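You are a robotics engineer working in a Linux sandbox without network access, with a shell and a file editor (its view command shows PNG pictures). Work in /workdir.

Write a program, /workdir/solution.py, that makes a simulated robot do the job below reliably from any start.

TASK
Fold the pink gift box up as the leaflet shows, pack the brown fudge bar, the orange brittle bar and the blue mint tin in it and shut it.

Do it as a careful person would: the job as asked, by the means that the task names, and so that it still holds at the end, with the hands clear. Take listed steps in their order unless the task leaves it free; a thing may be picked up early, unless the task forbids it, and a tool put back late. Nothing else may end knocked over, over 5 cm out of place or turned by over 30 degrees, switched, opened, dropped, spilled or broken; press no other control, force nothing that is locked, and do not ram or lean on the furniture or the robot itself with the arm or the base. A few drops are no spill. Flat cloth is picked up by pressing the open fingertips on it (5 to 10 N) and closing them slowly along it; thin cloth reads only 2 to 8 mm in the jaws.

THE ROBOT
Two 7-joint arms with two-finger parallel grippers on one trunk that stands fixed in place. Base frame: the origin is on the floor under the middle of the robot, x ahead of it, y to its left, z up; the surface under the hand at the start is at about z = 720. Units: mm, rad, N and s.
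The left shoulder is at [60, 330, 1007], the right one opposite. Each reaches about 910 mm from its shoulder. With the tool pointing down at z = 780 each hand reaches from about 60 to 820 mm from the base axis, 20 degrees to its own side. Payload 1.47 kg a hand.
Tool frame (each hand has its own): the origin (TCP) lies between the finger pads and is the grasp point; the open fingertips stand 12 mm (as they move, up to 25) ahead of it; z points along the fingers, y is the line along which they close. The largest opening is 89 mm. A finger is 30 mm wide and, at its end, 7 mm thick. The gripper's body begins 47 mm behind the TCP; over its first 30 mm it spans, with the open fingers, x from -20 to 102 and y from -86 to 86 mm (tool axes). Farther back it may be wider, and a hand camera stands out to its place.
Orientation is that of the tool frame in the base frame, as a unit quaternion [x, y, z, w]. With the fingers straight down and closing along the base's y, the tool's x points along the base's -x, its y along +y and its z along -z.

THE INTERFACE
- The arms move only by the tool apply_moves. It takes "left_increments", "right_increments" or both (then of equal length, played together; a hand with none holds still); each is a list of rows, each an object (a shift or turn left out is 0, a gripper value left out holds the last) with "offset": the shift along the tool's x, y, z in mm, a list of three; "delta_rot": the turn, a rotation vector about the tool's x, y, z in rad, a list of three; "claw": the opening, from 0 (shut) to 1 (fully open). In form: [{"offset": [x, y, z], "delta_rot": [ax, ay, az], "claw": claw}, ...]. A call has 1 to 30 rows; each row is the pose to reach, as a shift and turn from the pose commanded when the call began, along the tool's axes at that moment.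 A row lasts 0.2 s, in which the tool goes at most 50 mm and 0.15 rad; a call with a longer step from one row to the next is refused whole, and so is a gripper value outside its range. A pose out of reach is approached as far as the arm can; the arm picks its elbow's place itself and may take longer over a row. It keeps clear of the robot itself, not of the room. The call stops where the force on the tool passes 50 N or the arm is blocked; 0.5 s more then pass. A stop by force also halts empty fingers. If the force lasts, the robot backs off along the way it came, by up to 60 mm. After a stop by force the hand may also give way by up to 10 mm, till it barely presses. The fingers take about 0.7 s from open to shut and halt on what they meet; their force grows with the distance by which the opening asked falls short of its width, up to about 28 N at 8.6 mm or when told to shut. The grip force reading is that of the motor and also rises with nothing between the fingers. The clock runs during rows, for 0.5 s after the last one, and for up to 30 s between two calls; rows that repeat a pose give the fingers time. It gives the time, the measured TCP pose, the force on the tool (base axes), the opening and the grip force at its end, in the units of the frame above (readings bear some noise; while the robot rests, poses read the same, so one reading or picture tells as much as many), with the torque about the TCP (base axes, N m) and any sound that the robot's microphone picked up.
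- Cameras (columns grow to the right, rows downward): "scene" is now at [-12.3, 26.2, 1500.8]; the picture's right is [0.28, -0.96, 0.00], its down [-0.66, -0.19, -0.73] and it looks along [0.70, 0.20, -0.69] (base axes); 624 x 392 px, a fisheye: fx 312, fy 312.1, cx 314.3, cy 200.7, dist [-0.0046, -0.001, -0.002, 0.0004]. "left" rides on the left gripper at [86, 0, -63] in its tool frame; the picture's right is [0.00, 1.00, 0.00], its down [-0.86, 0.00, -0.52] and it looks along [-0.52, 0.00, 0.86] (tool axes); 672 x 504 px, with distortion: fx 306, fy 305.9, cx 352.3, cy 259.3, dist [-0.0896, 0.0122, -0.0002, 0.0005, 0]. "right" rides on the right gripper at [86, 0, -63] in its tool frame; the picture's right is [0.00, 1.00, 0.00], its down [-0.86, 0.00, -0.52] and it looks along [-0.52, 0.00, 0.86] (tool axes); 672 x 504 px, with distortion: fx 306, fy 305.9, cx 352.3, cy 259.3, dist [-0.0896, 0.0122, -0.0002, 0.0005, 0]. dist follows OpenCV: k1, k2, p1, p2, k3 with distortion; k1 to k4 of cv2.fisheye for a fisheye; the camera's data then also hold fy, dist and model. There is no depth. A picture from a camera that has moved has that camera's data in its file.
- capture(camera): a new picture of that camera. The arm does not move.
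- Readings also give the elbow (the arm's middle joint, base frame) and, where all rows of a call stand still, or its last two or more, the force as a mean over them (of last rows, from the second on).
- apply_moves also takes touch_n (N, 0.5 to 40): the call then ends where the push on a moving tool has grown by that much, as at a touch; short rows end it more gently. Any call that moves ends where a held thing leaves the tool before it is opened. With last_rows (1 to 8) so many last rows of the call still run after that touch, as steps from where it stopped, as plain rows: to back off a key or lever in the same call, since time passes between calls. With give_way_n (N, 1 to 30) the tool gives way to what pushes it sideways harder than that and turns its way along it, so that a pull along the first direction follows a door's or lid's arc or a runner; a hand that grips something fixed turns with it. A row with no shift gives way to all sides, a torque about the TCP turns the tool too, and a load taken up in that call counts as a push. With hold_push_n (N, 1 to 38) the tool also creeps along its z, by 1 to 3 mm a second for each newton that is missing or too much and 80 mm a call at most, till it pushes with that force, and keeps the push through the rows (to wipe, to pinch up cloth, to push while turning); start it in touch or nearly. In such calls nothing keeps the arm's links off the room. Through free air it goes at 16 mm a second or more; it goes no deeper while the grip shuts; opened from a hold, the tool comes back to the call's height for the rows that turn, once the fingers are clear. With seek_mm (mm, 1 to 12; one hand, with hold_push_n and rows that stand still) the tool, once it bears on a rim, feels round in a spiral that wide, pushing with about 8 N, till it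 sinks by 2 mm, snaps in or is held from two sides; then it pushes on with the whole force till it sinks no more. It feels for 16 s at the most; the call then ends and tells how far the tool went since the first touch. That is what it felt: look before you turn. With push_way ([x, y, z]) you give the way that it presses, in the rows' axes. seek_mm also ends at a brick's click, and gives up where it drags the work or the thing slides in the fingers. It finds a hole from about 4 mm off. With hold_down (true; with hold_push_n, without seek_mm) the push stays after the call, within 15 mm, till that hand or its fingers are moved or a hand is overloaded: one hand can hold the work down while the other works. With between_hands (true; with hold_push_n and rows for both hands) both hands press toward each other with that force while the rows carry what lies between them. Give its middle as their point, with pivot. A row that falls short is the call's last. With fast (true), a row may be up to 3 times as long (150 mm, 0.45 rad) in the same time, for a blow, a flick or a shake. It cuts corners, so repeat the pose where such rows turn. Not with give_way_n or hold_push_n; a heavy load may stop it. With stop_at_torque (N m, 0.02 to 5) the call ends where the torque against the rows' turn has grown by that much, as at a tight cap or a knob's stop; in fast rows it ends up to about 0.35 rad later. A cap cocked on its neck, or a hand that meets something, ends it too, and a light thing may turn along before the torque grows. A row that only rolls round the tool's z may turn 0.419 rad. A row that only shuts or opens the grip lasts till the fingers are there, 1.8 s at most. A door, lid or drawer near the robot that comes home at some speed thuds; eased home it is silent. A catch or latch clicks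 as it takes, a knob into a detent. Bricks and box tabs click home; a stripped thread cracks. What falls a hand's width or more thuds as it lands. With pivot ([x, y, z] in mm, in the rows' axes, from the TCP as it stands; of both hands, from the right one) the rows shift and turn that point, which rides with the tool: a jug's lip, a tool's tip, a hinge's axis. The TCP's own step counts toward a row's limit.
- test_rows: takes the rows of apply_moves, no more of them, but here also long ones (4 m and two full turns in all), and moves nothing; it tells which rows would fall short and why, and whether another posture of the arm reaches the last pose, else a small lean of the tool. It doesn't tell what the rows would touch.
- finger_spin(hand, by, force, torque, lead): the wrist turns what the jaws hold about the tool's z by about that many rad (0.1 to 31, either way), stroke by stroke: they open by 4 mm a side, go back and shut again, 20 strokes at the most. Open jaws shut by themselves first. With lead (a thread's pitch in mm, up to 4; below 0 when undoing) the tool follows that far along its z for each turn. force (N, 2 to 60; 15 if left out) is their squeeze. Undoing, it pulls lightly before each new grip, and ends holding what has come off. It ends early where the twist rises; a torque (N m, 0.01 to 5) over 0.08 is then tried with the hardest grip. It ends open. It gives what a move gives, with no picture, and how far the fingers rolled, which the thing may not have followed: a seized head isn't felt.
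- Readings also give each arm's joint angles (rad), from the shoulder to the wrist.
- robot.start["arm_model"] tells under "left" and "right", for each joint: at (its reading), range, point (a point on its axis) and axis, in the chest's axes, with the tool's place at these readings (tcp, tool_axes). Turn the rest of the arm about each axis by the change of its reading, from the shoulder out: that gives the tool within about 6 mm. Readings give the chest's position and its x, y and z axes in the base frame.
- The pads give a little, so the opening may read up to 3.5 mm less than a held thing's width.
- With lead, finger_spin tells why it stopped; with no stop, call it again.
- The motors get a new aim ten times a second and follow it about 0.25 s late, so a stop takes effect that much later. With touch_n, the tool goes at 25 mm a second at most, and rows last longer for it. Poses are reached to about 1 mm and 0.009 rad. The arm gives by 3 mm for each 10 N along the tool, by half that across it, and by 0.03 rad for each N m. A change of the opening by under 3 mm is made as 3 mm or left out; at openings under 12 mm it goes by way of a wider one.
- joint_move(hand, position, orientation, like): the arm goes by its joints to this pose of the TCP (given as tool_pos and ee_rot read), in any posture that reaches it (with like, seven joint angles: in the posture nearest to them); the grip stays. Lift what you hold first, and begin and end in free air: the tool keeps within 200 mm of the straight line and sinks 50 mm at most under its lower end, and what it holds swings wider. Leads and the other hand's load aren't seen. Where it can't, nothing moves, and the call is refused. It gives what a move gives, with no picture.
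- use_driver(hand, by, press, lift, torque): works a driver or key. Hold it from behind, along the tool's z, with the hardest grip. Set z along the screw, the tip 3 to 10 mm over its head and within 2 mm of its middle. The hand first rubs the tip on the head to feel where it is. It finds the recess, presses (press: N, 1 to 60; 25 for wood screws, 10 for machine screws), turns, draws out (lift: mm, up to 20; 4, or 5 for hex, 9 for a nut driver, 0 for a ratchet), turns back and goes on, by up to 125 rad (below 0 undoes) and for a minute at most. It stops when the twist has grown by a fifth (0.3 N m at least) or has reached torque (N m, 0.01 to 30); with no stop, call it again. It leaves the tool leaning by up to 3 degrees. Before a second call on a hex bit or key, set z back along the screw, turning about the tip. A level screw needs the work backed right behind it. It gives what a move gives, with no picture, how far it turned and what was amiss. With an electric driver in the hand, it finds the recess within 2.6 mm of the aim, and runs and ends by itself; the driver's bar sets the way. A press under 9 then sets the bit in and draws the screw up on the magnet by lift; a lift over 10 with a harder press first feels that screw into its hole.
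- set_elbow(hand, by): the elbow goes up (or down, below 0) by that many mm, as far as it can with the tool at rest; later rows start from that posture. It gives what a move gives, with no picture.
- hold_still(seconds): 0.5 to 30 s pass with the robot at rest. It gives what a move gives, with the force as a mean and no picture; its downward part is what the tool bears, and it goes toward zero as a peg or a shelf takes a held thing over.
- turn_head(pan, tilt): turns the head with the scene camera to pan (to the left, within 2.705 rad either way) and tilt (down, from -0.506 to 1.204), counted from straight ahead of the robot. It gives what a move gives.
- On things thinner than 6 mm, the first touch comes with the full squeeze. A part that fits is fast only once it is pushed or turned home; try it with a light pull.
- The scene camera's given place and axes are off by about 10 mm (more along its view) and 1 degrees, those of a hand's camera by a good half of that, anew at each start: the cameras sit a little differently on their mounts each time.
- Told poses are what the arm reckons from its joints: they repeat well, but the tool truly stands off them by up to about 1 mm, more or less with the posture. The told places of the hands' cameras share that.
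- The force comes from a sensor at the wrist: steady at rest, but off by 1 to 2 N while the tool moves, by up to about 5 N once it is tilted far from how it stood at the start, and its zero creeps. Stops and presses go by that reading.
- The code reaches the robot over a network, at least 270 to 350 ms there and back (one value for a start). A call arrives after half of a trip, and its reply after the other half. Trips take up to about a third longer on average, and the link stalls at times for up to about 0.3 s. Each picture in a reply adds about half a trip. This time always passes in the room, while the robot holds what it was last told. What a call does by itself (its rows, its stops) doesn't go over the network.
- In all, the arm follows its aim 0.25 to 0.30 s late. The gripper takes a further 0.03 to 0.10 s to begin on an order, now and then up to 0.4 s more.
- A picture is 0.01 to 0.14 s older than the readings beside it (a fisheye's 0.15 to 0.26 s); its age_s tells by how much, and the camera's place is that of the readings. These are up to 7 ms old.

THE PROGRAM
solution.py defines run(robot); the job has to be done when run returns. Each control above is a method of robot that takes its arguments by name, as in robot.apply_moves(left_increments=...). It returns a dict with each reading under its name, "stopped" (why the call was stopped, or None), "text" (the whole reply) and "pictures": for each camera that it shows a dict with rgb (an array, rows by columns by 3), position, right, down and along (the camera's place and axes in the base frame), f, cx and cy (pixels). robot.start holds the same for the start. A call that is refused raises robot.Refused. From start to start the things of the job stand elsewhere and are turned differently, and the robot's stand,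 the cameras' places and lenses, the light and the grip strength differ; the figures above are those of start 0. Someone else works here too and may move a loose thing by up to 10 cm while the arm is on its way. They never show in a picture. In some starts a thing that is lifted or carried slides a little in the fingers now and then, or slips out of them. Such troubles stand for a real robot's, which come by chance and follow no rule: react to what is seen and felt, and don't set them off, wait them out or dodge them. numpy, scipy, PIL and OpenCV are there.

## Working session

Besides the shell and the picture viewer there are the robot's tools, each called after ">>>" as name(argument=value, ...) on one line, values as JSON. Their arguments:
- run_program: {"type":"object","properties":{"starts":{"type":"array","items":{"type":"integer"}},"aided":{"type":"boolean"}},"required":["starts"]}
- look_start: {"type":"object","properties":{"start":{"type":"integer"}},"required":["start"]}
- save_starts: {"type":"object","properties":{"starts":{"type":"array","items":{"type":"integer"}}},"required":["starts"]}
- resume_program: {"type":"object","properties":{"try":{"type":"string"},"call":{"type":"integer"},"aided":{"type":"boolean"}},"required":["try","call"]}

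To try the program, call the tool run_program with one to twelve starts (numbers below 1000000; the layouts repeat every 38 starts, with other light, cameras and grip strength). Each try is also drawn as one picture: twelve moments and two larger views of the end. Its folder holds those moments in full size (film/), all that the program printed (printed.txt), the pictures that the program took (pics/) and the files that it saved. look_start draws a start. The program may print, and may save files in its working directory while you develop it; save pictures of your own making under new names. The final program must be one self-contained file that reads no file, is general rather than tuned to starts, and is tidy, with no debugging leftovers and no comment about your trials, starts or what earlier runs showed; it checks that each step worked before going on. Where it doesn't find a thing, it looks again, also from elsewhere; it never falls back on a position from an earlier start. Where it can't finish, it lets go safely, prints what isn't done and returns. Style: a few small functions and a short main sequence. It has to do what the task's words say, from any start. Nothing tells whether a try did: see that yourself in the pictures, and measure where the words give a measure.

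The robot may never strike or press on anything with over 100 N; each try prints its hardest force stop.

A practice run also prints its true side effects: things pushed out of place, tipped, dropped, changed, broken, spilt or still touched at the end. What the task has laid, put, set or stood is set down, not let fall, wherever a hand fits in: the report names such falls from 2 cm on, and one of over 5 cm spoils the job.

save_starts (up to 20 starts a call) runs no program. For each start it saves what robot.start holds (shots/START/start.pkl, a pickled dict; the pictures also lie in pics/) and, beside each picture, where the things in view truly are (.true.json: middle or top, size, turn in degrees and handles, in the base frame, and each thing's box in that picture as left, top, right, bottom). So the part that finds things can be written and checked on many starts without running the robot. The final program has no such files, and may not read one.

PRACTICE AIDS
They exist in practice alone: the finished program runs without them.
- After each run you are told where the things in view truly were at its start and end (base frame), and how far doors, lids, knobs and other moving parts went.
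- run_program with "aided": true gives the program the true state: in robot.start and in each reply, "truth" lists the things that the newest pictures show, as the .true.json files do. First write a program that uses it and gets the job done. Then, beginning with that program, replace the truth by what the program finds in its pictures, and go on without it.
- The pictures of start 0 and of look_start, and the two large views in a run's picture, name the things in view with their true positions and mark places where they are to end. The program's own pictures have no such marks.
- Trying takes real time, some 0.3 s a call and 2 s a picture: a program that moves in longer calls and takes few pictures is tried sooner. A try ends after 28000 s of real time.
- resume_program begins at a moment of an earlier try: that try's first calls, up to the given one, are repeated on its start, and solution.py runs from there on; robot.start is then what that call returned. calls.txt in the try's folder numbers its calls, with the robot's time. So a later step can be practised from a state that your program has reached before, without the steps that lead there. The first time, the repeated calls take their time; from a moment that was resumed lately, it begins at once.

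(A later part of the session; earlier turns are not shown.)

```bash
cd /workdir && cat dev/build.sh dev/dbg.py dev/res.py dev/ed.py; wc -l dev/p?.py
```

```text
# build.sh [truth|vision|final] [extra file]
cd /workdir; cat dev/p1.py dev/p2.py dev/p3.py dev/p4.py > solution.py
if [ "$1" != final ]; then cat dev/dbg.py >> solution.py; [ "$1" = truth ] && echo "USE_TRUTH = True" >> solution.py || echo "USE_TRUTH = False" >> solution.py; [ -n "$2" ] && cat $2 >> solution.py; fi
python3 -m pyflakes solution.py 2>/dev/null | head; python3 -m py_compile solution.py; wc -l solution.py


# ================================================================ DEBUG
import pickle, traceback, time
np.set_printoptions(precision=1, suppress=True, linewidth=250)
TRUE, LOOKS, NPIC = {}, [], [0]
NAMES = dict(zip(SWEETS, ('brown fudge bar', 'orange brittle bar', 'blue mint tin')))
def where(n=3):
    st = [f.name for f in traceback.extract_stack() if f.name not in ('<lambda>', 'where', 'log', '__enter__', '__exit__', 'achieve', 'drive', 'move') and not f.name.startswith('d_')]
    return '/'.join(st[-n:])
def note_truth(reply):
    for t in reply.get('truth') or []: TRUE[t['name'].replace('pink gift box ', '')] = t
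def true_box():
    t = TRUE['pink gift box']; b = Box(*t['centre'][:2], t['yaw'])
    side = dict(near='right', far='left') if b.mirror > 0 else dict(near='left', far='right')
    for n in PANELS:
        k = dict(front='front wall', top='wall top', inner='inner wall', back='back wall', flap='lid flap').get(n, n)
        k = k.replace('near', side['near']).replace('far', side['far']).replace('wing', 'lid wing')
        if k in TRUE and 'now' in TRUE[k]: b.angles[n] = TRUE[k]['now']
    return b
def true_sweet(n):
    t = TRUE[NAMES[n]]; return Sweet(n, np.array(t['centre'], float) - 8 * UP, t['yaw'] * (n != 'mint tin'))
def brief(b, names=None): return ' '.join('%s=%.0f' % (''.join(w[0] for w in n.split()) if ' ' in n else n, a) for n, a in b.angles.items() if (abs(a) > .5 if names is None else n in names))
import builtins
LOG = open('log.txt', 'w')
def print(*a):
    builtins.print(*a, file=LOG, flush=True)
    if any(k in ' '.join(map(str, a[:2])) for k in ('Stopped', 'END', 'Trying', 'The ')): builtins.print(' '.join(map(str, a))[:330], flush=True)
def log(job, *a): print('%4.0f' % job.reading['clock'], *a)
O = dict(globals()); O_call, O_look, O_init = Job.call, Job.look, Job.__init__
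def d_init(job, robot):
    note_truth(robot.start); O_init(job, robot); JOB.append(job)
JOB = []
def d_call(job, name, **kw):
    r = O_call(job, name, **kw); note_truth(r)
    st = r['stopped']
    if st and 'as much as was asked' in st: st = 'touch'
    extra = [l for l in r['text'].split('\n') if 'short by' in l or 'sound' in l or 'click' in l or 'thud' in l]
    if name in ('apply_moves', 'joint_move'):
        arm = job.arms['left_increments' not in kw and kw.get('hand') != 'left']; p = arm.measured(); f = arm.force() @ job.box.axes
        line = '%4.0f   %s %s %s F%s w%.1f/%.0f %s %s' % (r['clock'], where(), arm.side[0], job.box.to_box(p.position + p.axes @ [-15, 0, tip_length(arm.read('width'))]), f, arm.read('width'), arm.read('finger_force'), st or '', extra or '')
        TRACE.write(line + ' q%s z%s\n' % (np.round(arm.read('joint angles'), 1), arm.zero)); TRACE.flush()
        if extra or st and st != 'touch': print(line)
    return r
TRACE = open('trace.txt', 'w')
def d_look(job, *cams):
    views = O_look(job, *cams)
    pics = {v.camera: {**v.picture, 'rgb': cv2.imencode('.jpg', v.picture['rgb'], [1, 97, cv2.IMWRITE_JPEG_SAMPLING_FACTOR, cv2.IMWRITE_JPEG_SAMPLING_FACTOR_444])[1]} for v in views}
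    with open('looks.pkl', 'ab') as f:
        pickle.dump(dict(tag=where(4), t=job.reading['clock'], pics=pics, mounts=dict(job.cameras), box=(*job.box.origin[:2], job.box.yaw, job.box.angles), table=getattr(job, 'table', None) and vars(job.table), truth=dict(TRUE),
                         reading={k: v for k, v in job.reading.items() if k not in ('pictures', 'truth')}), f)
    return views
Job.call, Job.look, Job.__init__ = d_call, d_look, d_init
def compare(job, tag, hinges=()):
    b = job.box
    if not TRUE: return log(job, tag, b.origin[:2], '%.1f' % b.yaw, brief(b, hinges))
    t = true_box(); log(job, tag, t.origin[:2], t.yaw, 'err', t.to_box(b.origin)[:2], '%.1f' % wrap(b.yaw - t.yaw), *(('seen', brief(b, hinges), '| true', brief(t)) if hinges else ()))
    if USE_TRUTH: job.box = t
def d_find_box(job):
    views = O['find_box'](job); compare(job, 'blank'); return views
def d_look_round(job):
    t0 = job.table; O['look_round'](job); log(job, 'table', *['%s %s %.2f' % (t.corner[:2], t.yaw, t.score) for t in (t0, job.table)]); compare(job, 'round'); print('     mounts', *[job.cameras[c][0] for c in MOUNT_DOUBT])
def d_survey(job):
    try: O['survey'](job)
    except Failed as e:
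        if not USE_TRUTH: raise
        print('VISION: survey', e)
    compare(job, 'survey'); print('     mounts', *[job.cameras[c][0] for c in MOUNT_DOUBT])
def d_see_box(job, stand, folds=()):
    views = O['see_box'](job, stand, folds); compare(job, where(1), [n for f in folds for n in f]); return views
def d_find_sweets(job, names, *a):
    found = O['find_sweets'](job, names, *a)
    log(job, 'sweets', *['%s%.2f%s' % (s.name[0], s.score, (s.middle - (true_sweet(s.name).middle if TRUE else 0))[:2].round()) for s in found])
    return found
def d_look_inside(job):
    r = O['look_inside'](job); log(job, 'inside', *['%s%.2f%s%d' % (n[0], s.score, job.box.to_box(s.middle)[:2].round(), wrap(s.yaw - job.box.yaw - 90, 180)) + (' t%s' % true_box().to_box(true_sweet(n).middle).round() if TRUE else '') for n, s in r.items()]); return r
def d_set_down(arm, name, pose):
    if TRUE:
        arm.job.look(arm.side); p = arm.measured(); log(arm.job, 'inhand', name, (true_sweet(name).middle + 8 * UP - p.position) @ p.axes - [0, 0, tip_length(arm.read('width'))])
    O['set_down'](arm, name, pose)
def d_see_sweet(job, arm, sweet, *a):
    try: s = O['see_sweet'](job, arm, sweet, *a)
    except Failed as e:
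        if not USE_TRUTH: raise
        print('VISION', e); s = sweet
    if not TRUE: log(job, 'see', *s); return s
    t = true_sweet(s.name); log(job, 'see', s.name, '%.2f' % s.score, arm.side, t.middle, 'err', s.middle - t.middle, wrap(s.yaw - t.yaw, 180))
    return t if USE_TRUTH else s
def d_shove_blank(sh):
    job = sh.arm.job; b = sh.boxes[-1]; log(job, 'drag' if len(sh.poses) == 2 else 'spin', sh.arm.side, 'to', b.origin[:2], '%.0f' % b.yaw); O['shove_blank'](sh)
def d_rake(job, sweet):
    print('The rake', sweet); O['rake'](job, sweet)
def d_run(robot):
    try: O['run'](robot)
    except Exception: builtins.print(traceback.format_exc()[-700:])
    job = JOB[0]
    if TRUE:
        job.look(); t = true_box(); log(job, 'END', brief(t), *['%s%d' % (t.to_box(true_sweet(n).middle).round().astype(int), round(wrap(true_sweet(n).yaw - t.yaw - 90, 180))) for n in SWEETS])
for k in list(globals()):
    if k.startswith('d_') and k[2:] in O: globals()[k[2:]] = globals()[k]
def r_init(job, robot):
    f = open('/workdir/runs/%s/looks.pkl' % RUN, 'rb'); L = []
    while f.peek(1): L.append(pickle.load(f))
    l = ([l for l in L if l['t'] >= robot.start['clock'] - 0.01] or L[-1:])[0]
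    job.robot, job.reading = robot, {**l['reading'], **robot.start}
    job.arms = [Arm(job, side) for side in ('left', 'right')]
    if l.get('table'): job.table = Table.__new__(Table); vars(job.table).update(l['table'])
    else: p = L[0]['pics']['scene']; job.table = Table(View('scene', {**p, 'rgb': cv2.imdecode(p['rgb'], 1)}, np.zeros(6)))
    job.cameras, job.box = l['mounts'], Box(*l['box']); JOB.append(job)
    for a in job.arms: a.width = None
    TRUE.update(l['truth']); note_truth(robot.start)
    if TRUE: job.look(); job.box = true_box()
Job.__init__ = r_init
def say(job, *a):
    job.look('left', 'right'); t = true_box(); builtins.print('%4.0f' % job.reading['clock'], *a, t.origin[:2], t.yaw, brief(t), flush=True)
def tell(arm, *a):
    p = arm.measured(); builtins.print('%4.0f' % arm.job.reading['clock'], *a, arm.job.box.to_box(p.position + p.axes @ [0, 0, tip_length(arm.read('width'))]), 'F', arm.force() @ arm.job.box.axes, 'w%.1f/%.0f' % (arm.read('width'), arm.read('finger_force')), flush=True)
def only(*steps):
    STEPS.clear(); STEPS.update({s.__name__: s for s in steps})
def cut(s,a,b,new):
    i=s.index(a); j=s.index(b,i); return s[:i]+new+s[j:]
def rep(s,a,b):
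    assert s.count(a)==1,(a,s.count(a)); return s.replace(a,b)
def load(n): return open('/workdir/dev/%s.py'%n).read()
def save(n,s): open('/workdir/dev/%s.py'%n,'w').write(s)
  150 dev/p1.py
  378 dev/p2.py
  282 dev/p3.py
  785 dev/p4.py
 1595 total
```

```bash
cd /workdir && tail -42 runs/053_start59/trace.txt | cut -c1-260
```

```text
 975   park/hover/rise r [ 14.6   2.7 174.8] F[0.2 0.1 0.4] w58.0/0   q[ 0.5  0.3  0.   1.7 -0.   1.1  0.5] z[ 0.1 -0.3 -0.5]
 979   stand_over/park/hover r [126.8 234.3 318.6] F[-0.2  0.   0.3] w58.0/0   q[-0.2 -0.5  0.3  2.2  0.1  1.4  2.8] z[-0.1 -0.4 -0.1]
 982   see_box/stand_over/hover l [  0.5   4.2 184.5] F[ 0.2  0.2 -0.3] w88.7/0   q[0.6 0.4 0.  1.6 0.  1.1 2.2] z[ 0.3  0.6 -0.1]
 984   see_box/stand_over/grip l [  0.5   5.5 184.6] F[-0.2  0.2  0.3] w88.7/0   q[0.6 0.4 0.  1.6 0.  1.1 2.2] z[ 0.1  0.4 -0.4]
 988   shut_box/close_lid/hover l [ -0.  -81.5 193. ] F[1.3 1.2 0.5] w88.7/0   q[0.3 0.2 0.  2.1 0.7 0.8 1.5] z[ 0.1  0.4 -0.4]
 991   shut_box/close_lid/hover r [ -0.5 195.3 177.7] F[ 0.2 -0.4 -0.3] w58.0/0   q[0.1 0.1 0.  2.1 0.2 1.  1.5] z[ 0.1 -0.4  0.2]
 994   shut_box/close_lid/grip l [  0.2 -74.9 183. ] F[-0.1  0.1  0.4] w0.0/23   q[0.3 0.2 0.  2.1 0.7 0.8 1.5] z[-1.2 -0.8  0.1]
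 995   close_lid/glide/glide l [ -0.3 -75.3  90.3] F[-0.3  0.   0.3] w0.0/23   q[0.3 0.4 0.  2.1 0.8 0.7 1.3] z[-1.2 -0.8  0.1]
 997   press/descend/glide l [ -0.6 -46.1  53. ] F[ 0.1 -0.3 -0.4] w0.0/23   q[0.4 0.5 0.1 2.1 0.9 0.6 1.3] z[-0.9 -0.8  0.4]
 999   close_lid/press/touch l [ -0.2 -47.5  46.8] F[ 0.4 -0.3  0.5] w0.0/22 touch  q[0.4 0.5 0.1 2.1 0.9 0.6 1.3] z[-1.  -0.5  0. ]
1001   close_lid/press/push l [ -0.8 -46.   46.8] F[ 4.5 -2.1 13. ] w0.0/22   q[0.3 0.5 0.1 2.1 0.9 0.5 1.2] z[-1.  -0.5  0. ]
1002   close_lid/glide/glide r [  0.2 194.4  57.7] F[0.1 0.2 0.2] w0.0/21   q[0.1 0.3 0.  2.2 0.3 0.7 1.5] z[-0.1  0.  -0.1]
1004   run/shut_box/close_lid r [ -0.6 119.3  57.5] F[ 0.2  0.1 -0.3] w0.0/20   q[-0.1  0.4  0.2  2.1  0.8  0.7  1. ] z[-0.2 -0.2  0.1]
1007   run/shut_box/close_lid r [-1.5 52.2 58.5] F[-1.3  1.9  2.4] w0.0/22   q[-0.   0.4  0.3  2.1  0.9  0.6  1.1] z[-0.2 -0.2  0.1]
1009   run/shut_box/close_lid r [-0.3 42.  56.5] F[-0.4  4.9  1.4] w0.0/22   q[0.  0.5 0.3 2.1 0.9 0.6 1.1] z[-0.2 -0.2  0.1]
1011   shut_box/close_lid/push r [-0.7 39.2 54.4] F[ 6.8  7.8 19.6] w0.0/21   q[0.  0.5 0.3 2.1 0.9 0.6 1.1] z[-0.2 -0.2  0.1]
1013   close_lid/relieve/push r [-0.8 39.2 54.3] F[ 1.4  7.9 21.3] w0.0/22   q[0.  0.5 0.3 2.1 0.9 0.6 1.1] z[-0.2 -0.2  0.1]
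1015   shut_box/close_lid/glide l [  0.3 -76.8  58.8] F[0.1 0.7 0.4] w0.0/23   q[0.3 0.4 0.1 2.1 0.9 0.6 1.2] z[-1.  -0.5  0. ]
1018   close_lid/roll_lid/push r [-1.3 36.1 50.6] F[ 0.5  5.5 21.4] w0.0/22   q[0.2 0.4 0.2 2.1 0.6 0.6 1.4] z[-0.2 -0.2  0.1]
1020   run/shut_box/close_lid l [ -0.9 -61.3  78.2] F[-0.4 -1.1 -0.2] w0.0/22   q[ 0.6  0.4 -0.1  2.   0.3  0.7  1.8] z[-1.1 -1.2  0.4]
1023   run/shut_box/close_lid l [ -1.2 -43.1  52.5] F[-0.6 -5.5  0.9] w0.0/22   q[ 0.6  0.5 -0.1  2.   0.3  0.6  1.9] z[-1.1 -1.2  0.4]
1025   close_lid/roll_lid/push r [-1.2 34.8 49.1] F[ 0.3  5.6 20.5] w0.0/22   q[0.3 0.4 0.1 2.1 0.5 0.6 1.5] z[-0.2 -0.2  0.1]
1026   run/shut_box/close_lid l [ -1.3 -43.   48.9] F[-0.1 -5.   0.7] w0.0/22   q[ 0.6  0.5 -0.1  2.   0.3  0.6  1.9] z[-1.1 -1.2  0.4]
1028   close_lid/roll_lid/push r [-1.4 34.1 47.8] F[ 1.1  6.4 22.4] w0.0/22   q[0.4 0.4 0.  2.  0.4 0.6 1.7] z[-0.2 -0.2  0.1]
1029   close_lid/roll_lid/push r [-1.1 34.  46.7] F[ 1.7  7.2 22.3] w0.0/22   q[ 0.5  0.4 -0.   2.   0.3  0.6  1.8] z[-0.2 -0.2  0.1]
1031   run/shut_box/close_lid l [ -0.5 -65.8  58.4] F[-0.5 -1.  -0.5] w0.0/23   q[ 0.6  0.4 -0.1  2.   0.3  0.6  1.8] z[-1.1 -1.2  0.4]
1032   shut_box/close_lid/glide l [   0.2 -111.    88.1] F[-0.8 -1.1 -0.5] w0.0/23   q[ 0.5  0.3 -0.1  2.1  0.3  0.7  1.8] z[-1.1 -1.2  0.4]
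1034   close_lid/roll_lid/push r [-1.1 32.6 43.5] F[-0.9  4.2 19.7] w0.0/22   q[ 0.6  0.5 -0.1  2.   0.1  0.7  1.9] z[-0.2 -0.2  0.1]
1036   close_lid/roll_lid/push r [-1.1 32.2 41.4] F[ 0.6  5.4 20.9] w0.0/22   q[ 0.6  0.5 -0.1  1.9  0.   0.7  2. ] z[-0.2 -0.2  0.1]
1037   run/shut_box/close_lid r [-0.3 32.  40.4] F[-0.  -0.2  0.3] w0.0/21 stopped in row 2 (right hand): the force on the tool passed its limit at 136 N (the readings are from after the stop); the commanded pose is now the measured one  q[ 0.6  0.5 -0.1  1.9 
1039   see_box/stand_back/rise r [ -2.2  34.4 172. ] F[-0.1  0.5 -0.2] w0.0/20   q[ 0.6  0.3 -0.2  1.8  0.   1.1  2. ] z[-0.2 -0.2  0.1]
1041   see_box/stand_back/rise l [   0.6 -110.3  174.3] F[-0.3  0.   0. ] w0.0/23   q[ 0.6  0.2 -0.2  2.   0.2  0.9  1.8] z[-0.3 -0.1 -0.1]
1042   see_box/stand_back/hover l [  -0.6 -115.   171.8] F[-0.2 -0.5  0. ] w0.0/23   q[0.4 0.2 0.  1.9 0.  1.  2. ] z[ 0.  -0.1 -0.1]
1044   see_box/stand_back/hover r [ -0.2 135.3 172. ] F[ 0.1 -0.2  0.3] w0.0/21   q[ 0.3  0.2 -0.   2.   0.   1.   1.9] z[-0.1 -0.7 -0.1]
1048   overviews/park/hover l [ 115.4 -295.9  315. ] F[ 0.2  0.2 -0.3] w0.0/23   q[-0.2 -0.5  0.3  2.2  0.1  1.4  2.8] z[ 0.2  0.4 -0.1]
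1051   overviews/park/hover r [125.9 233.6 315.7] F[-0.3 -0.3  0.4] w0.0/20   q[-0.2 -0.5  0.3  2.2  0.1  1.4  2.8] z[-0.2 -0.5  0.2]
1058   overviews/park/hover l [ -14.3 -227.9  315.3] F[-0.3  0.   0.8] w0.0/22   q[ 0.2  0.1  0.   1.6 -0.   1.4  0.3] z[ 0.   0.2 -0.4]
1062   overviews/park/hover r [ -5.9 171.4 315.7] F[ 0.   0.3 -0.6] w0.0/21   q[ 0.2  0.1  0.   1.6 -0.   1.4  0.3] z[ 0.1 -0.2  0.6]
1069   overviews/park/hover l [  76.4 -175.7  315.4] F[-0.1 -0.8 -0.3] w0.0/22   q[ 0.4 -0.2  0.   2.   0.   1.4  2.3] z[0.3 0.2 0.4]
1073   overviews/park/hover r [ 82.8 115.5 315.7] F[ 0.1 -0.3  0. ] w0.0/20   q[ 0.4 -0.2  0.   2.   0.   1.4  2.3] z[ 0.1 -0.5  0. ]
1078   run/park/hover l [ 115.1 -295.9  315.1] F[ 0.1  0.7 -0.3] w0.0/23   q[-0.2 -0.5  0.3  2.2  0.1  1.4  2.8] z[0.4 1.  0.1]
1080   run/park/hover r [126.6 233.5 315.2] F[ 0.   0.3 -0.1] w0.0/20   q[-0.2 -0.5  0.3  2.2  0.1  1.4  2.8] z[ 0.  -0.2  0. ]
```

```bash
cd /workdir && cat dev/p1.py dev/p3.py
```

```text
"""Fold the gift box from its flat blank, pack the sweets in it and shut it.

Lengths are in mm and angles in degrees. Box axes: origin under the middle of the base,
y toward the lid, x toward the side nearest the robot, z up.
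"""
from collections import namedtuple
from contextlib import contextmanager, suppress
from itertools import chain, product

import cv2
import numpy as np
from scipy.ndimage import binary_fill_holes, map_coordinates
from scipy.signal import fftconvolve
from scipy.spatial import KDTree
from scipy.spatial.transform import Rotation

TABLE_Z = 720.0
CARD = 3.0
UP = np.array([0.0, 0.0, 1.0])


class Failed(Exception):
    """A step did not work."""


class NoRoom(Failed):
    """The fingers cannot get at a sweet."""


# ---------------------------------------------------------------- geometry

def sin(a):
    return np.sin(np.radians(a))


def cos(a):
    return np.cos(np.radians(a))


def unit(v):
    return v / np.linalg.norm(v, axis=-1, keepdims=True)


def heading(a):
    return np.array([cos(a), sin(a), 0.0])


def azimuth(v):
    return np.degrees(np.arctan2(v[1], v[0]))


def wrap(a, period=360):
    return (a + period / 2) % period - period / 2


def turn(axis, a):
    k = np.cross(np.eye(3), axis)
    return np.eye(3) + sin(a) * k + (1 - cos(a)) * k @ k


# ---------------------------------------------------------------- the box

def panel(parent, hinge, out, *rows):
    """A panel from rows of (distance from its hinge, from, to), the last two across the panel."""
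    hinge = np.array([*hinge, CARD / 2])
    along = heading(out)
    across = np.abs(heading(out + 90))
    corners = np.array([hinge + d * along + w * across for d, *ends in rows for w in ends])
    corners = corners[np.argsort(azimuth((corners - corners.mean(0)).T))]
    normals = unit(np.cross(np.roll(corners, -1, 0) - corners, UP))
    return dict(parent=parent, hinge=hinge, out=out, length=rows[-1][0], corners=corners, normals=normals)


def blank_panels():
    """All panels of the flat blank, each after the one that it hangs on; faces and creases are pink, cut edges not."""
    panels = {
        "base": panel(None, (0, -56.6), 90, (0, -81.5, 81.5), (113.2, -81.5, 81.5)),
        "front": panel("base", (0, -56.6), 270, (0, -82, 82), (39, -82, 82)),
        "top": panel("front", (0, -95.6), 270, (0, -79.5, 79.5), (6.8, -79.5, 79.5)),
        "inner": panel("top", (0, -102.4), 270, (0, -79, 79), (37.2, -76.5, 76.5)),
        "back": panel("base", (0, 56.7), 90, (0, -82, 82), (39, -82, 82)),
        "lid": panel("back", (0, 95.7), 90, (0, -78.5, 78.5), (102.9, -78.5, 78.5)),
        "flap": panel("lid", (0, 198.6), 90, (0, -72, 72), (30.4, -61, 61)),
    }
    for side, s in (("near", 1), ("far", -1)):
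        out = 90 - 90 * s
        ear = (0, 85 * s, 119 * s), (29, 85 * s, 119 * s)
        panels[side + " side"] = panel("base", (81.5 * s, 0), out, (0, -54, 54), (39.5, -54, 54))
        panels[side + " wing"] = panel(
            "lid", (77 * s, 0), out, (0, 102, 191.5), (10, 105, 188), (22, 117, 183.6), (31.7, 136.5, 180))
        panels[side + " tab"] = panel("inner", (0, -139.5), 270, (0, 30 * s, 61 * s), (2.5, 30 * s, 61 * s))
        panels[side + " front ear"] = panel(
            side + " side", (0, -53.2), 270, *ear, (50, 85 * s, 109.5 * s))
        panels[side + " back ear"] = panel(
            side + " side", (0, 53.2), 90, *ear, (45.8, 85 * s, 109.5 * s))
    for name, p in panels.items():
        creases = [p["out"] + 180] + [q["out"] for q in panels.values() if q["parent"] == name and q["length"] > CARD]
        p["pink"] = np.r_[True, True, [max(normal @ heading(a) for a in creases) > 0.999 for normal in p["normals"]]]
    return panels


PANELS = blank_panels()


class Box:
    """Where the box lies and how far each panel is folded."""

    def __init__(self, x, y, yaw, angles=()):
        self.origin = np.array([x, y, TABLE_Z])
        self.yaw = yaw
        self.angles = {**dict.fromkeys(PANELS, 0.0), **dict(angles)}
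        self.mirror = 1 if cos(yaw) < 0 else -1
        self.axes = turn(UP, yaw) * [self.mirror, 1, 1]

    def changed(self, shift=(0, 0, 0), angles=()):
        return Box(*np.add([*self.origin[:2], self.yaw], shift), {**self.angles, **dict(angles)})

    def to_base(self, points):
        return self.origin + np.asarray(points, float) @ self.axes.T

    def to_box(self, points):
        return (points - self.origin) @ self.axes

    def placements(self):
        """For each panel, the rotation and shift that take it from the flat blank to the base frame."""
        placed = {None: (self.axes, self.origin)}
        for name, p in PANELS.items():
            rot, shift = placed[p["parent"]]
            fold = turn(heading(p["out"] - 90), self.angles[name]) if self.angles[name] else np.eye(3)
            placed[name] = rot @ fold, shift + rot @ (p["hinge"] - fold @ p["hinge"])
        del placed[None]
        return placed

    def outlines(self):
        return [PANELS[name]["corners"] @ rot.T + shift for name, (rot, shift) in self.placements().items()]

    def faces_seen(self, eye, rays):
        """For each ray the index of the panel that it meets first, else -1, and whether that is pink there."""
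        nearest, seen, pink = (np.full(len(rays), value) for value in (np.inf, -1, False))
        for index, (name, (rot, shift)) in enumerate(self.placements().items()):
            p = PANELS[name]
            normals = np.vstack([UP, -UP, p["normals"]])
            room = np.r_[CARD, 0, (p["normals"] * p["corners"]).sum(1)] - normals @ rot.T @ (eye - shift)
            rate = rays @ rot @ normals.T + 1e-12
            enter = np.where(rate < 0, room / rate, -np.inf)
            leave = np.where(rate > 0, room / rate, np.inf).min(1)
            hit = enter.max(1) < np.minimum(leave, nearest)
            nearest[hit], seen[hit], pink[hit] = enter.max(1)[hit], index, p["pink"][enter.argmax(1)[hit]]
        return seen, pink



# ---------------------------------------------------------------- the arms

Pose = namedtuple("Pose", "position axes width", defaults=[None])
OPEN = 89.0
FINGER = 15.0
PARKING = 400, 270, 160
HAND_CORNERS = np.array([[-20, 80, -50], [-20, -80, -50], [20, 80, -50], [20, -80, -50], [105, 25, -60], [105, -25, -60]])


def tip_length(width):
    """How far the fingertips stand ahead of the TCP."""
    return np.sqrt(55**2 - (width / 2 - 8.9) ** 2) - 29.9


def pointing(camera, lean=0, toward=0):
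    """Tool axes with the fingers down, the camera on one side and the wrist leaning toward another."""
    return turn(heading(toward + 90), lean) @ turn(UP, camera) * [1, -1, -1]


def finger_pose(box, tip, axes, at=(0, 0), width=0):
    """The pose that puts the fingertips' point with tool x, y = at on tip; tip and axes are in box axes."""
    position = box.to_base(tip - axes @ [*at, tip_length(width)])
    return Pose(position, box.axes @ axes * [1, box.mirror, 1], width)


def shifted(pose, shift):
    return pose._replace(position=pose.position + shift)


def lifted(pose, height):
    """The pose with the fingertips at least that high over the table."""
    return shifted(pose, max(0, TABLE_Z + tip_length(0) + height - pose.position[2]) * UP)


def rotation_between(a, b):
    return Rotation.from_matrix(a.axes.T @ b.axes).as_rotvec()


def subdivide(poses, step):
    for a, b in zip(poses, poses[1:]):
        shift, spin = b.position - a.position, rotation_between(a, b)
        count = int(np.ceil(max(1, np.linalg.norm(shift) / step, np.linalg.norm(spin) / 0.13)))
        for t in np.arange(1, count + 1) / count:
            yield Pose(a.position + t * shift, a.axes @ Rotation.from_rotvec(t * spin).as_matrix(), b.width)


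def arm_shape(model, joints):
    """The tool's pose and each joint's point and axis, from the chest."""
    rot, shift, points, axes = np.eye(3), np.zeros(3), [], []
    bends = Rotation.from_rotvec(model["axis"] * (joints - model["at"])[:, None]).as_matrix()
    for point, axis, bend in zip(model["point"], model["axis"], bends):
        points.append(rot @ point + shift)
        axes.append(rot @ axis)
        rot, shift = rot @ bend, shift + rot @ (point - bend @ point)
    return Pose(rot @ model["tcp"] + shift, rot @ model["tool_axes"].T), np.array(points), np.array(axes)


def solve_arm(model, pose, swing):
    """Joint angles with the elbow up and the third joint at swing that reach a pose given from the chest, or None."""
    wrist = pose.position - 250 * pose.axes[:, 2] - model["point"][0]
    sense, bearing = model["axis"][0][2], azimuth(wrist)
    roll = wrap(bearing - azimuth(pose.axes[:, 0]))
    joints = np.array([np.radians(sense * bearing) - swing, 0.4, swing, 1.9, 0, 1.0, np.radians(sense * roll)])
    for _ in range(30 if np.linalg.norm(wrist) < 725 else 0):
        tool, points, axes = arm_shape(model, joints)
        miss = np.r_[(pose.position - tool.position) / 300, tool.axes @ rotation_between(tool, pose)]
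        if np.linalg.norm(miss) < 0.002:
            return wrap(joints, 2 * np.pi)
        slope = np.c_[np.cross(axes, tool.position - points) / 300, axes].T * [1, 1, 0, 1, 1, 1, 1]
        joints += np.clip(np.linalg.solve(slope.T @ slope + 0.001 * np.eye(7), slope.T @ miss), -0.25, 0.25)
    return None


class Arm:
    """One arm, with the pose that it was last told to take."""

    def __init__(self, job, side):
        self.job, self.side = job, side
        self.model = {key: np.array(value) for key, value in job.reading["arm_model"][side].items()}
        self.chest = np.array(job.reading["chest position"])
        self.shoulder = self.chest + self.model["point"][0]
        self.width = OPEN
        self.settle()

    def read(self, name):
        return np.array(self.job.reading[f"{self.side}_{name}"], float)

    def measured(self):
        return Pose(self.read("tool_pos"), Rotation.from_quat(self.read("ee_rot")).as_matrix())

    def force(self):
        return self.read("ft_force") - self.zero

    def settle(self):
        """In free air, take the readings as the aim and as no force."""
        self.aim, self.zero = self.measured(), self.read("ft_force")

    def posture(self, pose):
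        """How awkward the pose is to reach, clear of the wall and of the joints' ends, and the joint angles for it."""
        best = np.inf, None
        for swing in (0, 0.3, -0.3, 0.6, -0.6):
            joints = solve_arm(self.model, shifted(pose, -self.chest), swing) if abs(swing) < best[0] else None
            if joints is not None:
                slack = np.min((joints[:, None] - self.model["range"]) * [1, -1])
                links = self.job.table.to_wall(arm_shape(self.model, joints)[1][2:] + self.chest).min() - 65
                hand = self.job.table.to_wall(pose.position + HAND_CORNERS @ pose.axes.T).min()
                strain = max(0, 0.25 - slack, 0.8 - joints[3], abs(joints[4]) - 1.3, 0.25 - joints[5])
                cost = abs(swing) + 10 * strain + max(0, 40 - min(links, hand)) / 10
                best = min(best, (cost, joints.tolist()))
        return best

    def effort(self, poses):
        """How badly the poses suit this arm, while the other one is parked."""
        wrists = np.array([pose.position - 250 * pose.axes[:, 2] for pose in poses])[:, :2] * [1, np.sign(self.shoulder[1])]
        apart = np.linalg.norm(wrists - np.multiply(PARKING[:2], [1, -1]), axis=1).min()
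        return max(self.posture(pose)[0] for pose in poses) + max(0, 250 - apart) / 20 - wrists[:, 1].mean() / 800

    def approach(self, pose):
        """A pose over this one that is clear of the box, drawn toward the shoulder if the arm would be stretched."""
        wrist = (pose.position - 250 * pose.axes[:, 2] - self.shoulder) * [1, 1, 0]
        return shifted(lifted(pose, self.job.clear_height()), unit(wrist) * min(0, 650 - np.linalg.norm(wrist)))

    def row(self, pose):
        row = {"offset": ((pose.position - self.aim.position) @ self.aim.axes).tolist(),
               "delta_rot": rotation_between(self.aim, pose).tolist()}
        if pose.width is not None and pose.width != self.width:
            self.width, row["claw"] = pose.width, float(pose.width / OPEN)
        return row

    def move(self, poses, step=40, **options):
        """Go through the poses in rows of at most step mm; returns why it stopped early, or None."""
        path, width = list(subdivide([self.aim, *poses], step)), self.width
        for first in range(0, len(path), 30):
            part = path[first:first + 30]
            reply = self.job.call("apply_moves", **{f"{self.side}_increments": [self.row(p) for p in part]}, **options)
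            stopped = reply["stopped"] or ("out of reach" if "short by" in reply["text"] else None)
            self.aim = self.measured() if stopped or "hold_push_n" in options else part[-1]._replace(width=None)
            if stopped:
                self.width = width if width == self.width else None
                return stopped
        return None

    def drive(self, poses, step=40, **options):
        """A move that has to run to its end."""
        stopped = self.move(poses, step, **options)
        if stopped:
            raise Failed(stopped)

    def glide(self, poses, step=40):
        """A move that ends in free air."""
        self.drive(poses, step)
        self.settle()

    def grip(self, width):
        self.move([self.aim._replace(width=width)] * 3)

    def rise(self, height):
        goal = lifted(self.aim, height)
        if goal.position[2] > self.aim.position[2] + 3:
            if self.move([goal]):
                self.drive([goal])
            self.settle()

    def hover(self, pose, height=None):
        """Rise, by default clear of the box, and go by the joints to that height over the pose."""
        height = height or self.job.clear_height()
        self.rise(height)
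        goal = lifted(pose, height)
        if np.allclose(goal.position, self.aim.position, atol=3) and np.allclose(goal.axes, self.aim.axes, atol=0.03):
            return
        joints = self.posture(goal)[1]
        if joints is None:
            raise Failed("out of reach")
        reply = self.job.call("joint_move", hand=self.side, position=goal.position.tolist(),
                              orientation=Rotation.from_matrix(goal.axes).as_quat().tolist(), like=joints)
        self.settle()
        if reply["stopped"]:
            raise Failed(reply["stopped"])

    def park(self, place=PARKING):
        """Wait high up on the arm's own side, looking at the table."""
        (x, y, camera), side = place, np.sign(self.shoulder[1])
        self.hover(Pose(np.array([x, y * side, 1060]), pointing(camera * side)))

    def descend(self, pose):
        """Come down to the pose through free air, slowly below the box's rim."""
        self.glide([*subdivide([self.aim, lifted(pose, 55)], 40), pose], 10)

    def lower(self, pose, slack=3):
        """Sink to the pose unless something is felt in the way; returns whether the hand got there."""
        self.move([pose], 2.5, touch_n=3)
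        return self.measured().position[2] < pose.position[2] + slack

    def touch(self, pose, beyond=6):
        """Sink till the hand bears on what is expected under it at the pose."""
        for _ in range(3):
            self.move([shifted(pose, -beyond * UP)], 2, touch_n=2)
            if self.measured().position[2] < pose.position[2] + 2.6:
                return
        raise Failed("something is in the hand's way")

    def push(self, poses, force, way, step=40, **options):
        """Go through the poses while pushing that way (base axes) with that force."""
        self.drive(poses, step, hold_push_n=float(np.clip(force - self.zero @ way, 1, 38)),
                   push_way=(way @ self.aim.axes).tolist(), **options)

    def press(self, pose, force, **options):
        self.descend(shifted(pose, 6 * UP))
        self.touch(pose)
        self.push([self.aim] * 3, force, -UP, **options)

    def relieve(self, force, way, free, bias=0):
        """Keep pushing and give way a little along the free directions, to leave only bias there; returns the shift."""
        shift = np.zeros(3)
        for most in (7, 9.5):
            wanted = shift + free @ ((self.force() + bias) @ free) / 1.25
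            wanted *= most / max(most, np.linalg.norm(wanted))
            if np.linalg.norm(wanted - shift) > 2:
                self.push([shifted(self.aim, wanted - shift)] * 4, force, way, hold_down=True)
                shift = wanted
        return shift

    @contextmanager
    def holding(self, pose, force, bias=0):
        """Pin the work down at the pose, with no sideways force on it but bias."""
        self.press(pose, force, hold_down=True)
        shift = self.relieve(force, -UP, np.eye(3, 2), bias)
        yield
        self.move([shifted(self.aim, 0.4 * force * UP - shift)], 8)


class Stroke:
    """Work of shut fingers in an upright plane of the box; a point is (out, up[, lean]) of their inner lower edge."""

    def __init__(self, arm, box, origin, out):
        self.arm, self.box, self.out = arm, box, out
        self.origin = np.array([*origin, 0.0])
        self.outward = box.axes @ heading(out)

    def pose(self, out, up, lean=0):
        tip = self.origin + out * heading(self.out) + up * UP
        return finger_pose(self.box, tip, pointing(self.out, lean, self.out), (-FINGER, 0))

    def place(self):
        tool = self.arm.measured()
        tip = self.box.to_box(tool.position + tool.axes @ [-FINGER, 0, tip_length(0)]) - self.origin
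        return np.array([tip @ heading(self.out), tip[2]])

    def drive(self, points, step):
        self.arm.drive([self.pose(*point) for point in points], step)

    def glide(self, points, step):
        self.arm.glide([self.pose(*point) for point in points], step)

    def push_in(self, points, force):
        self.arm.push([self.pose(*point) for point in points], force, -self.outward)

    def feel_table(self, out):
        self.arm.descend(self.pose(out, 6))
        self.arm.touch(self.pose(out, 0))
        self.origin[2] += self.place()[1] - 0.5

    def feel_edge(self, out, force):
        """Slide in along the table till the fingers bear on the card's edge, which is then taken to be at out."""
        self.feel_table(out + 9)
        away = unit((self.arm.aim.position - self.arm.shoulder) * [1, 1, 0])
        flex = 0.25 * force * max(0, away @ self.outward)
        self.push_in([(out + 9, -flex * min(1, i / 5)) for i in range(10)], force)
        found, up = self.place()
        if abs(found - out) > 12:
            raise Failed("the card's edge was not felt")
        self.origin += (found - out) * heading(self.out)
        self.arm.aim = self.pose(out, up - 0.55 * max(0, self.arm.force()[2]) - 0.5)

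    def pry(self, length, force, angle):
        """Raise a flat panel of that length by friction on its edge, so that it stays a little off the table."""
        self.feel_edge(length, force)
        begin = np.degrees(np.arcsin(max(0, self.place()[1]) / length))
        self.push_in([(length * cos(a), length * sin(a)) for a in np.linspace(begin, angle, 12)], force)
        self.glide([(length + 14, self.place()[1] - 6), (length + 14, 3)], 8)
```

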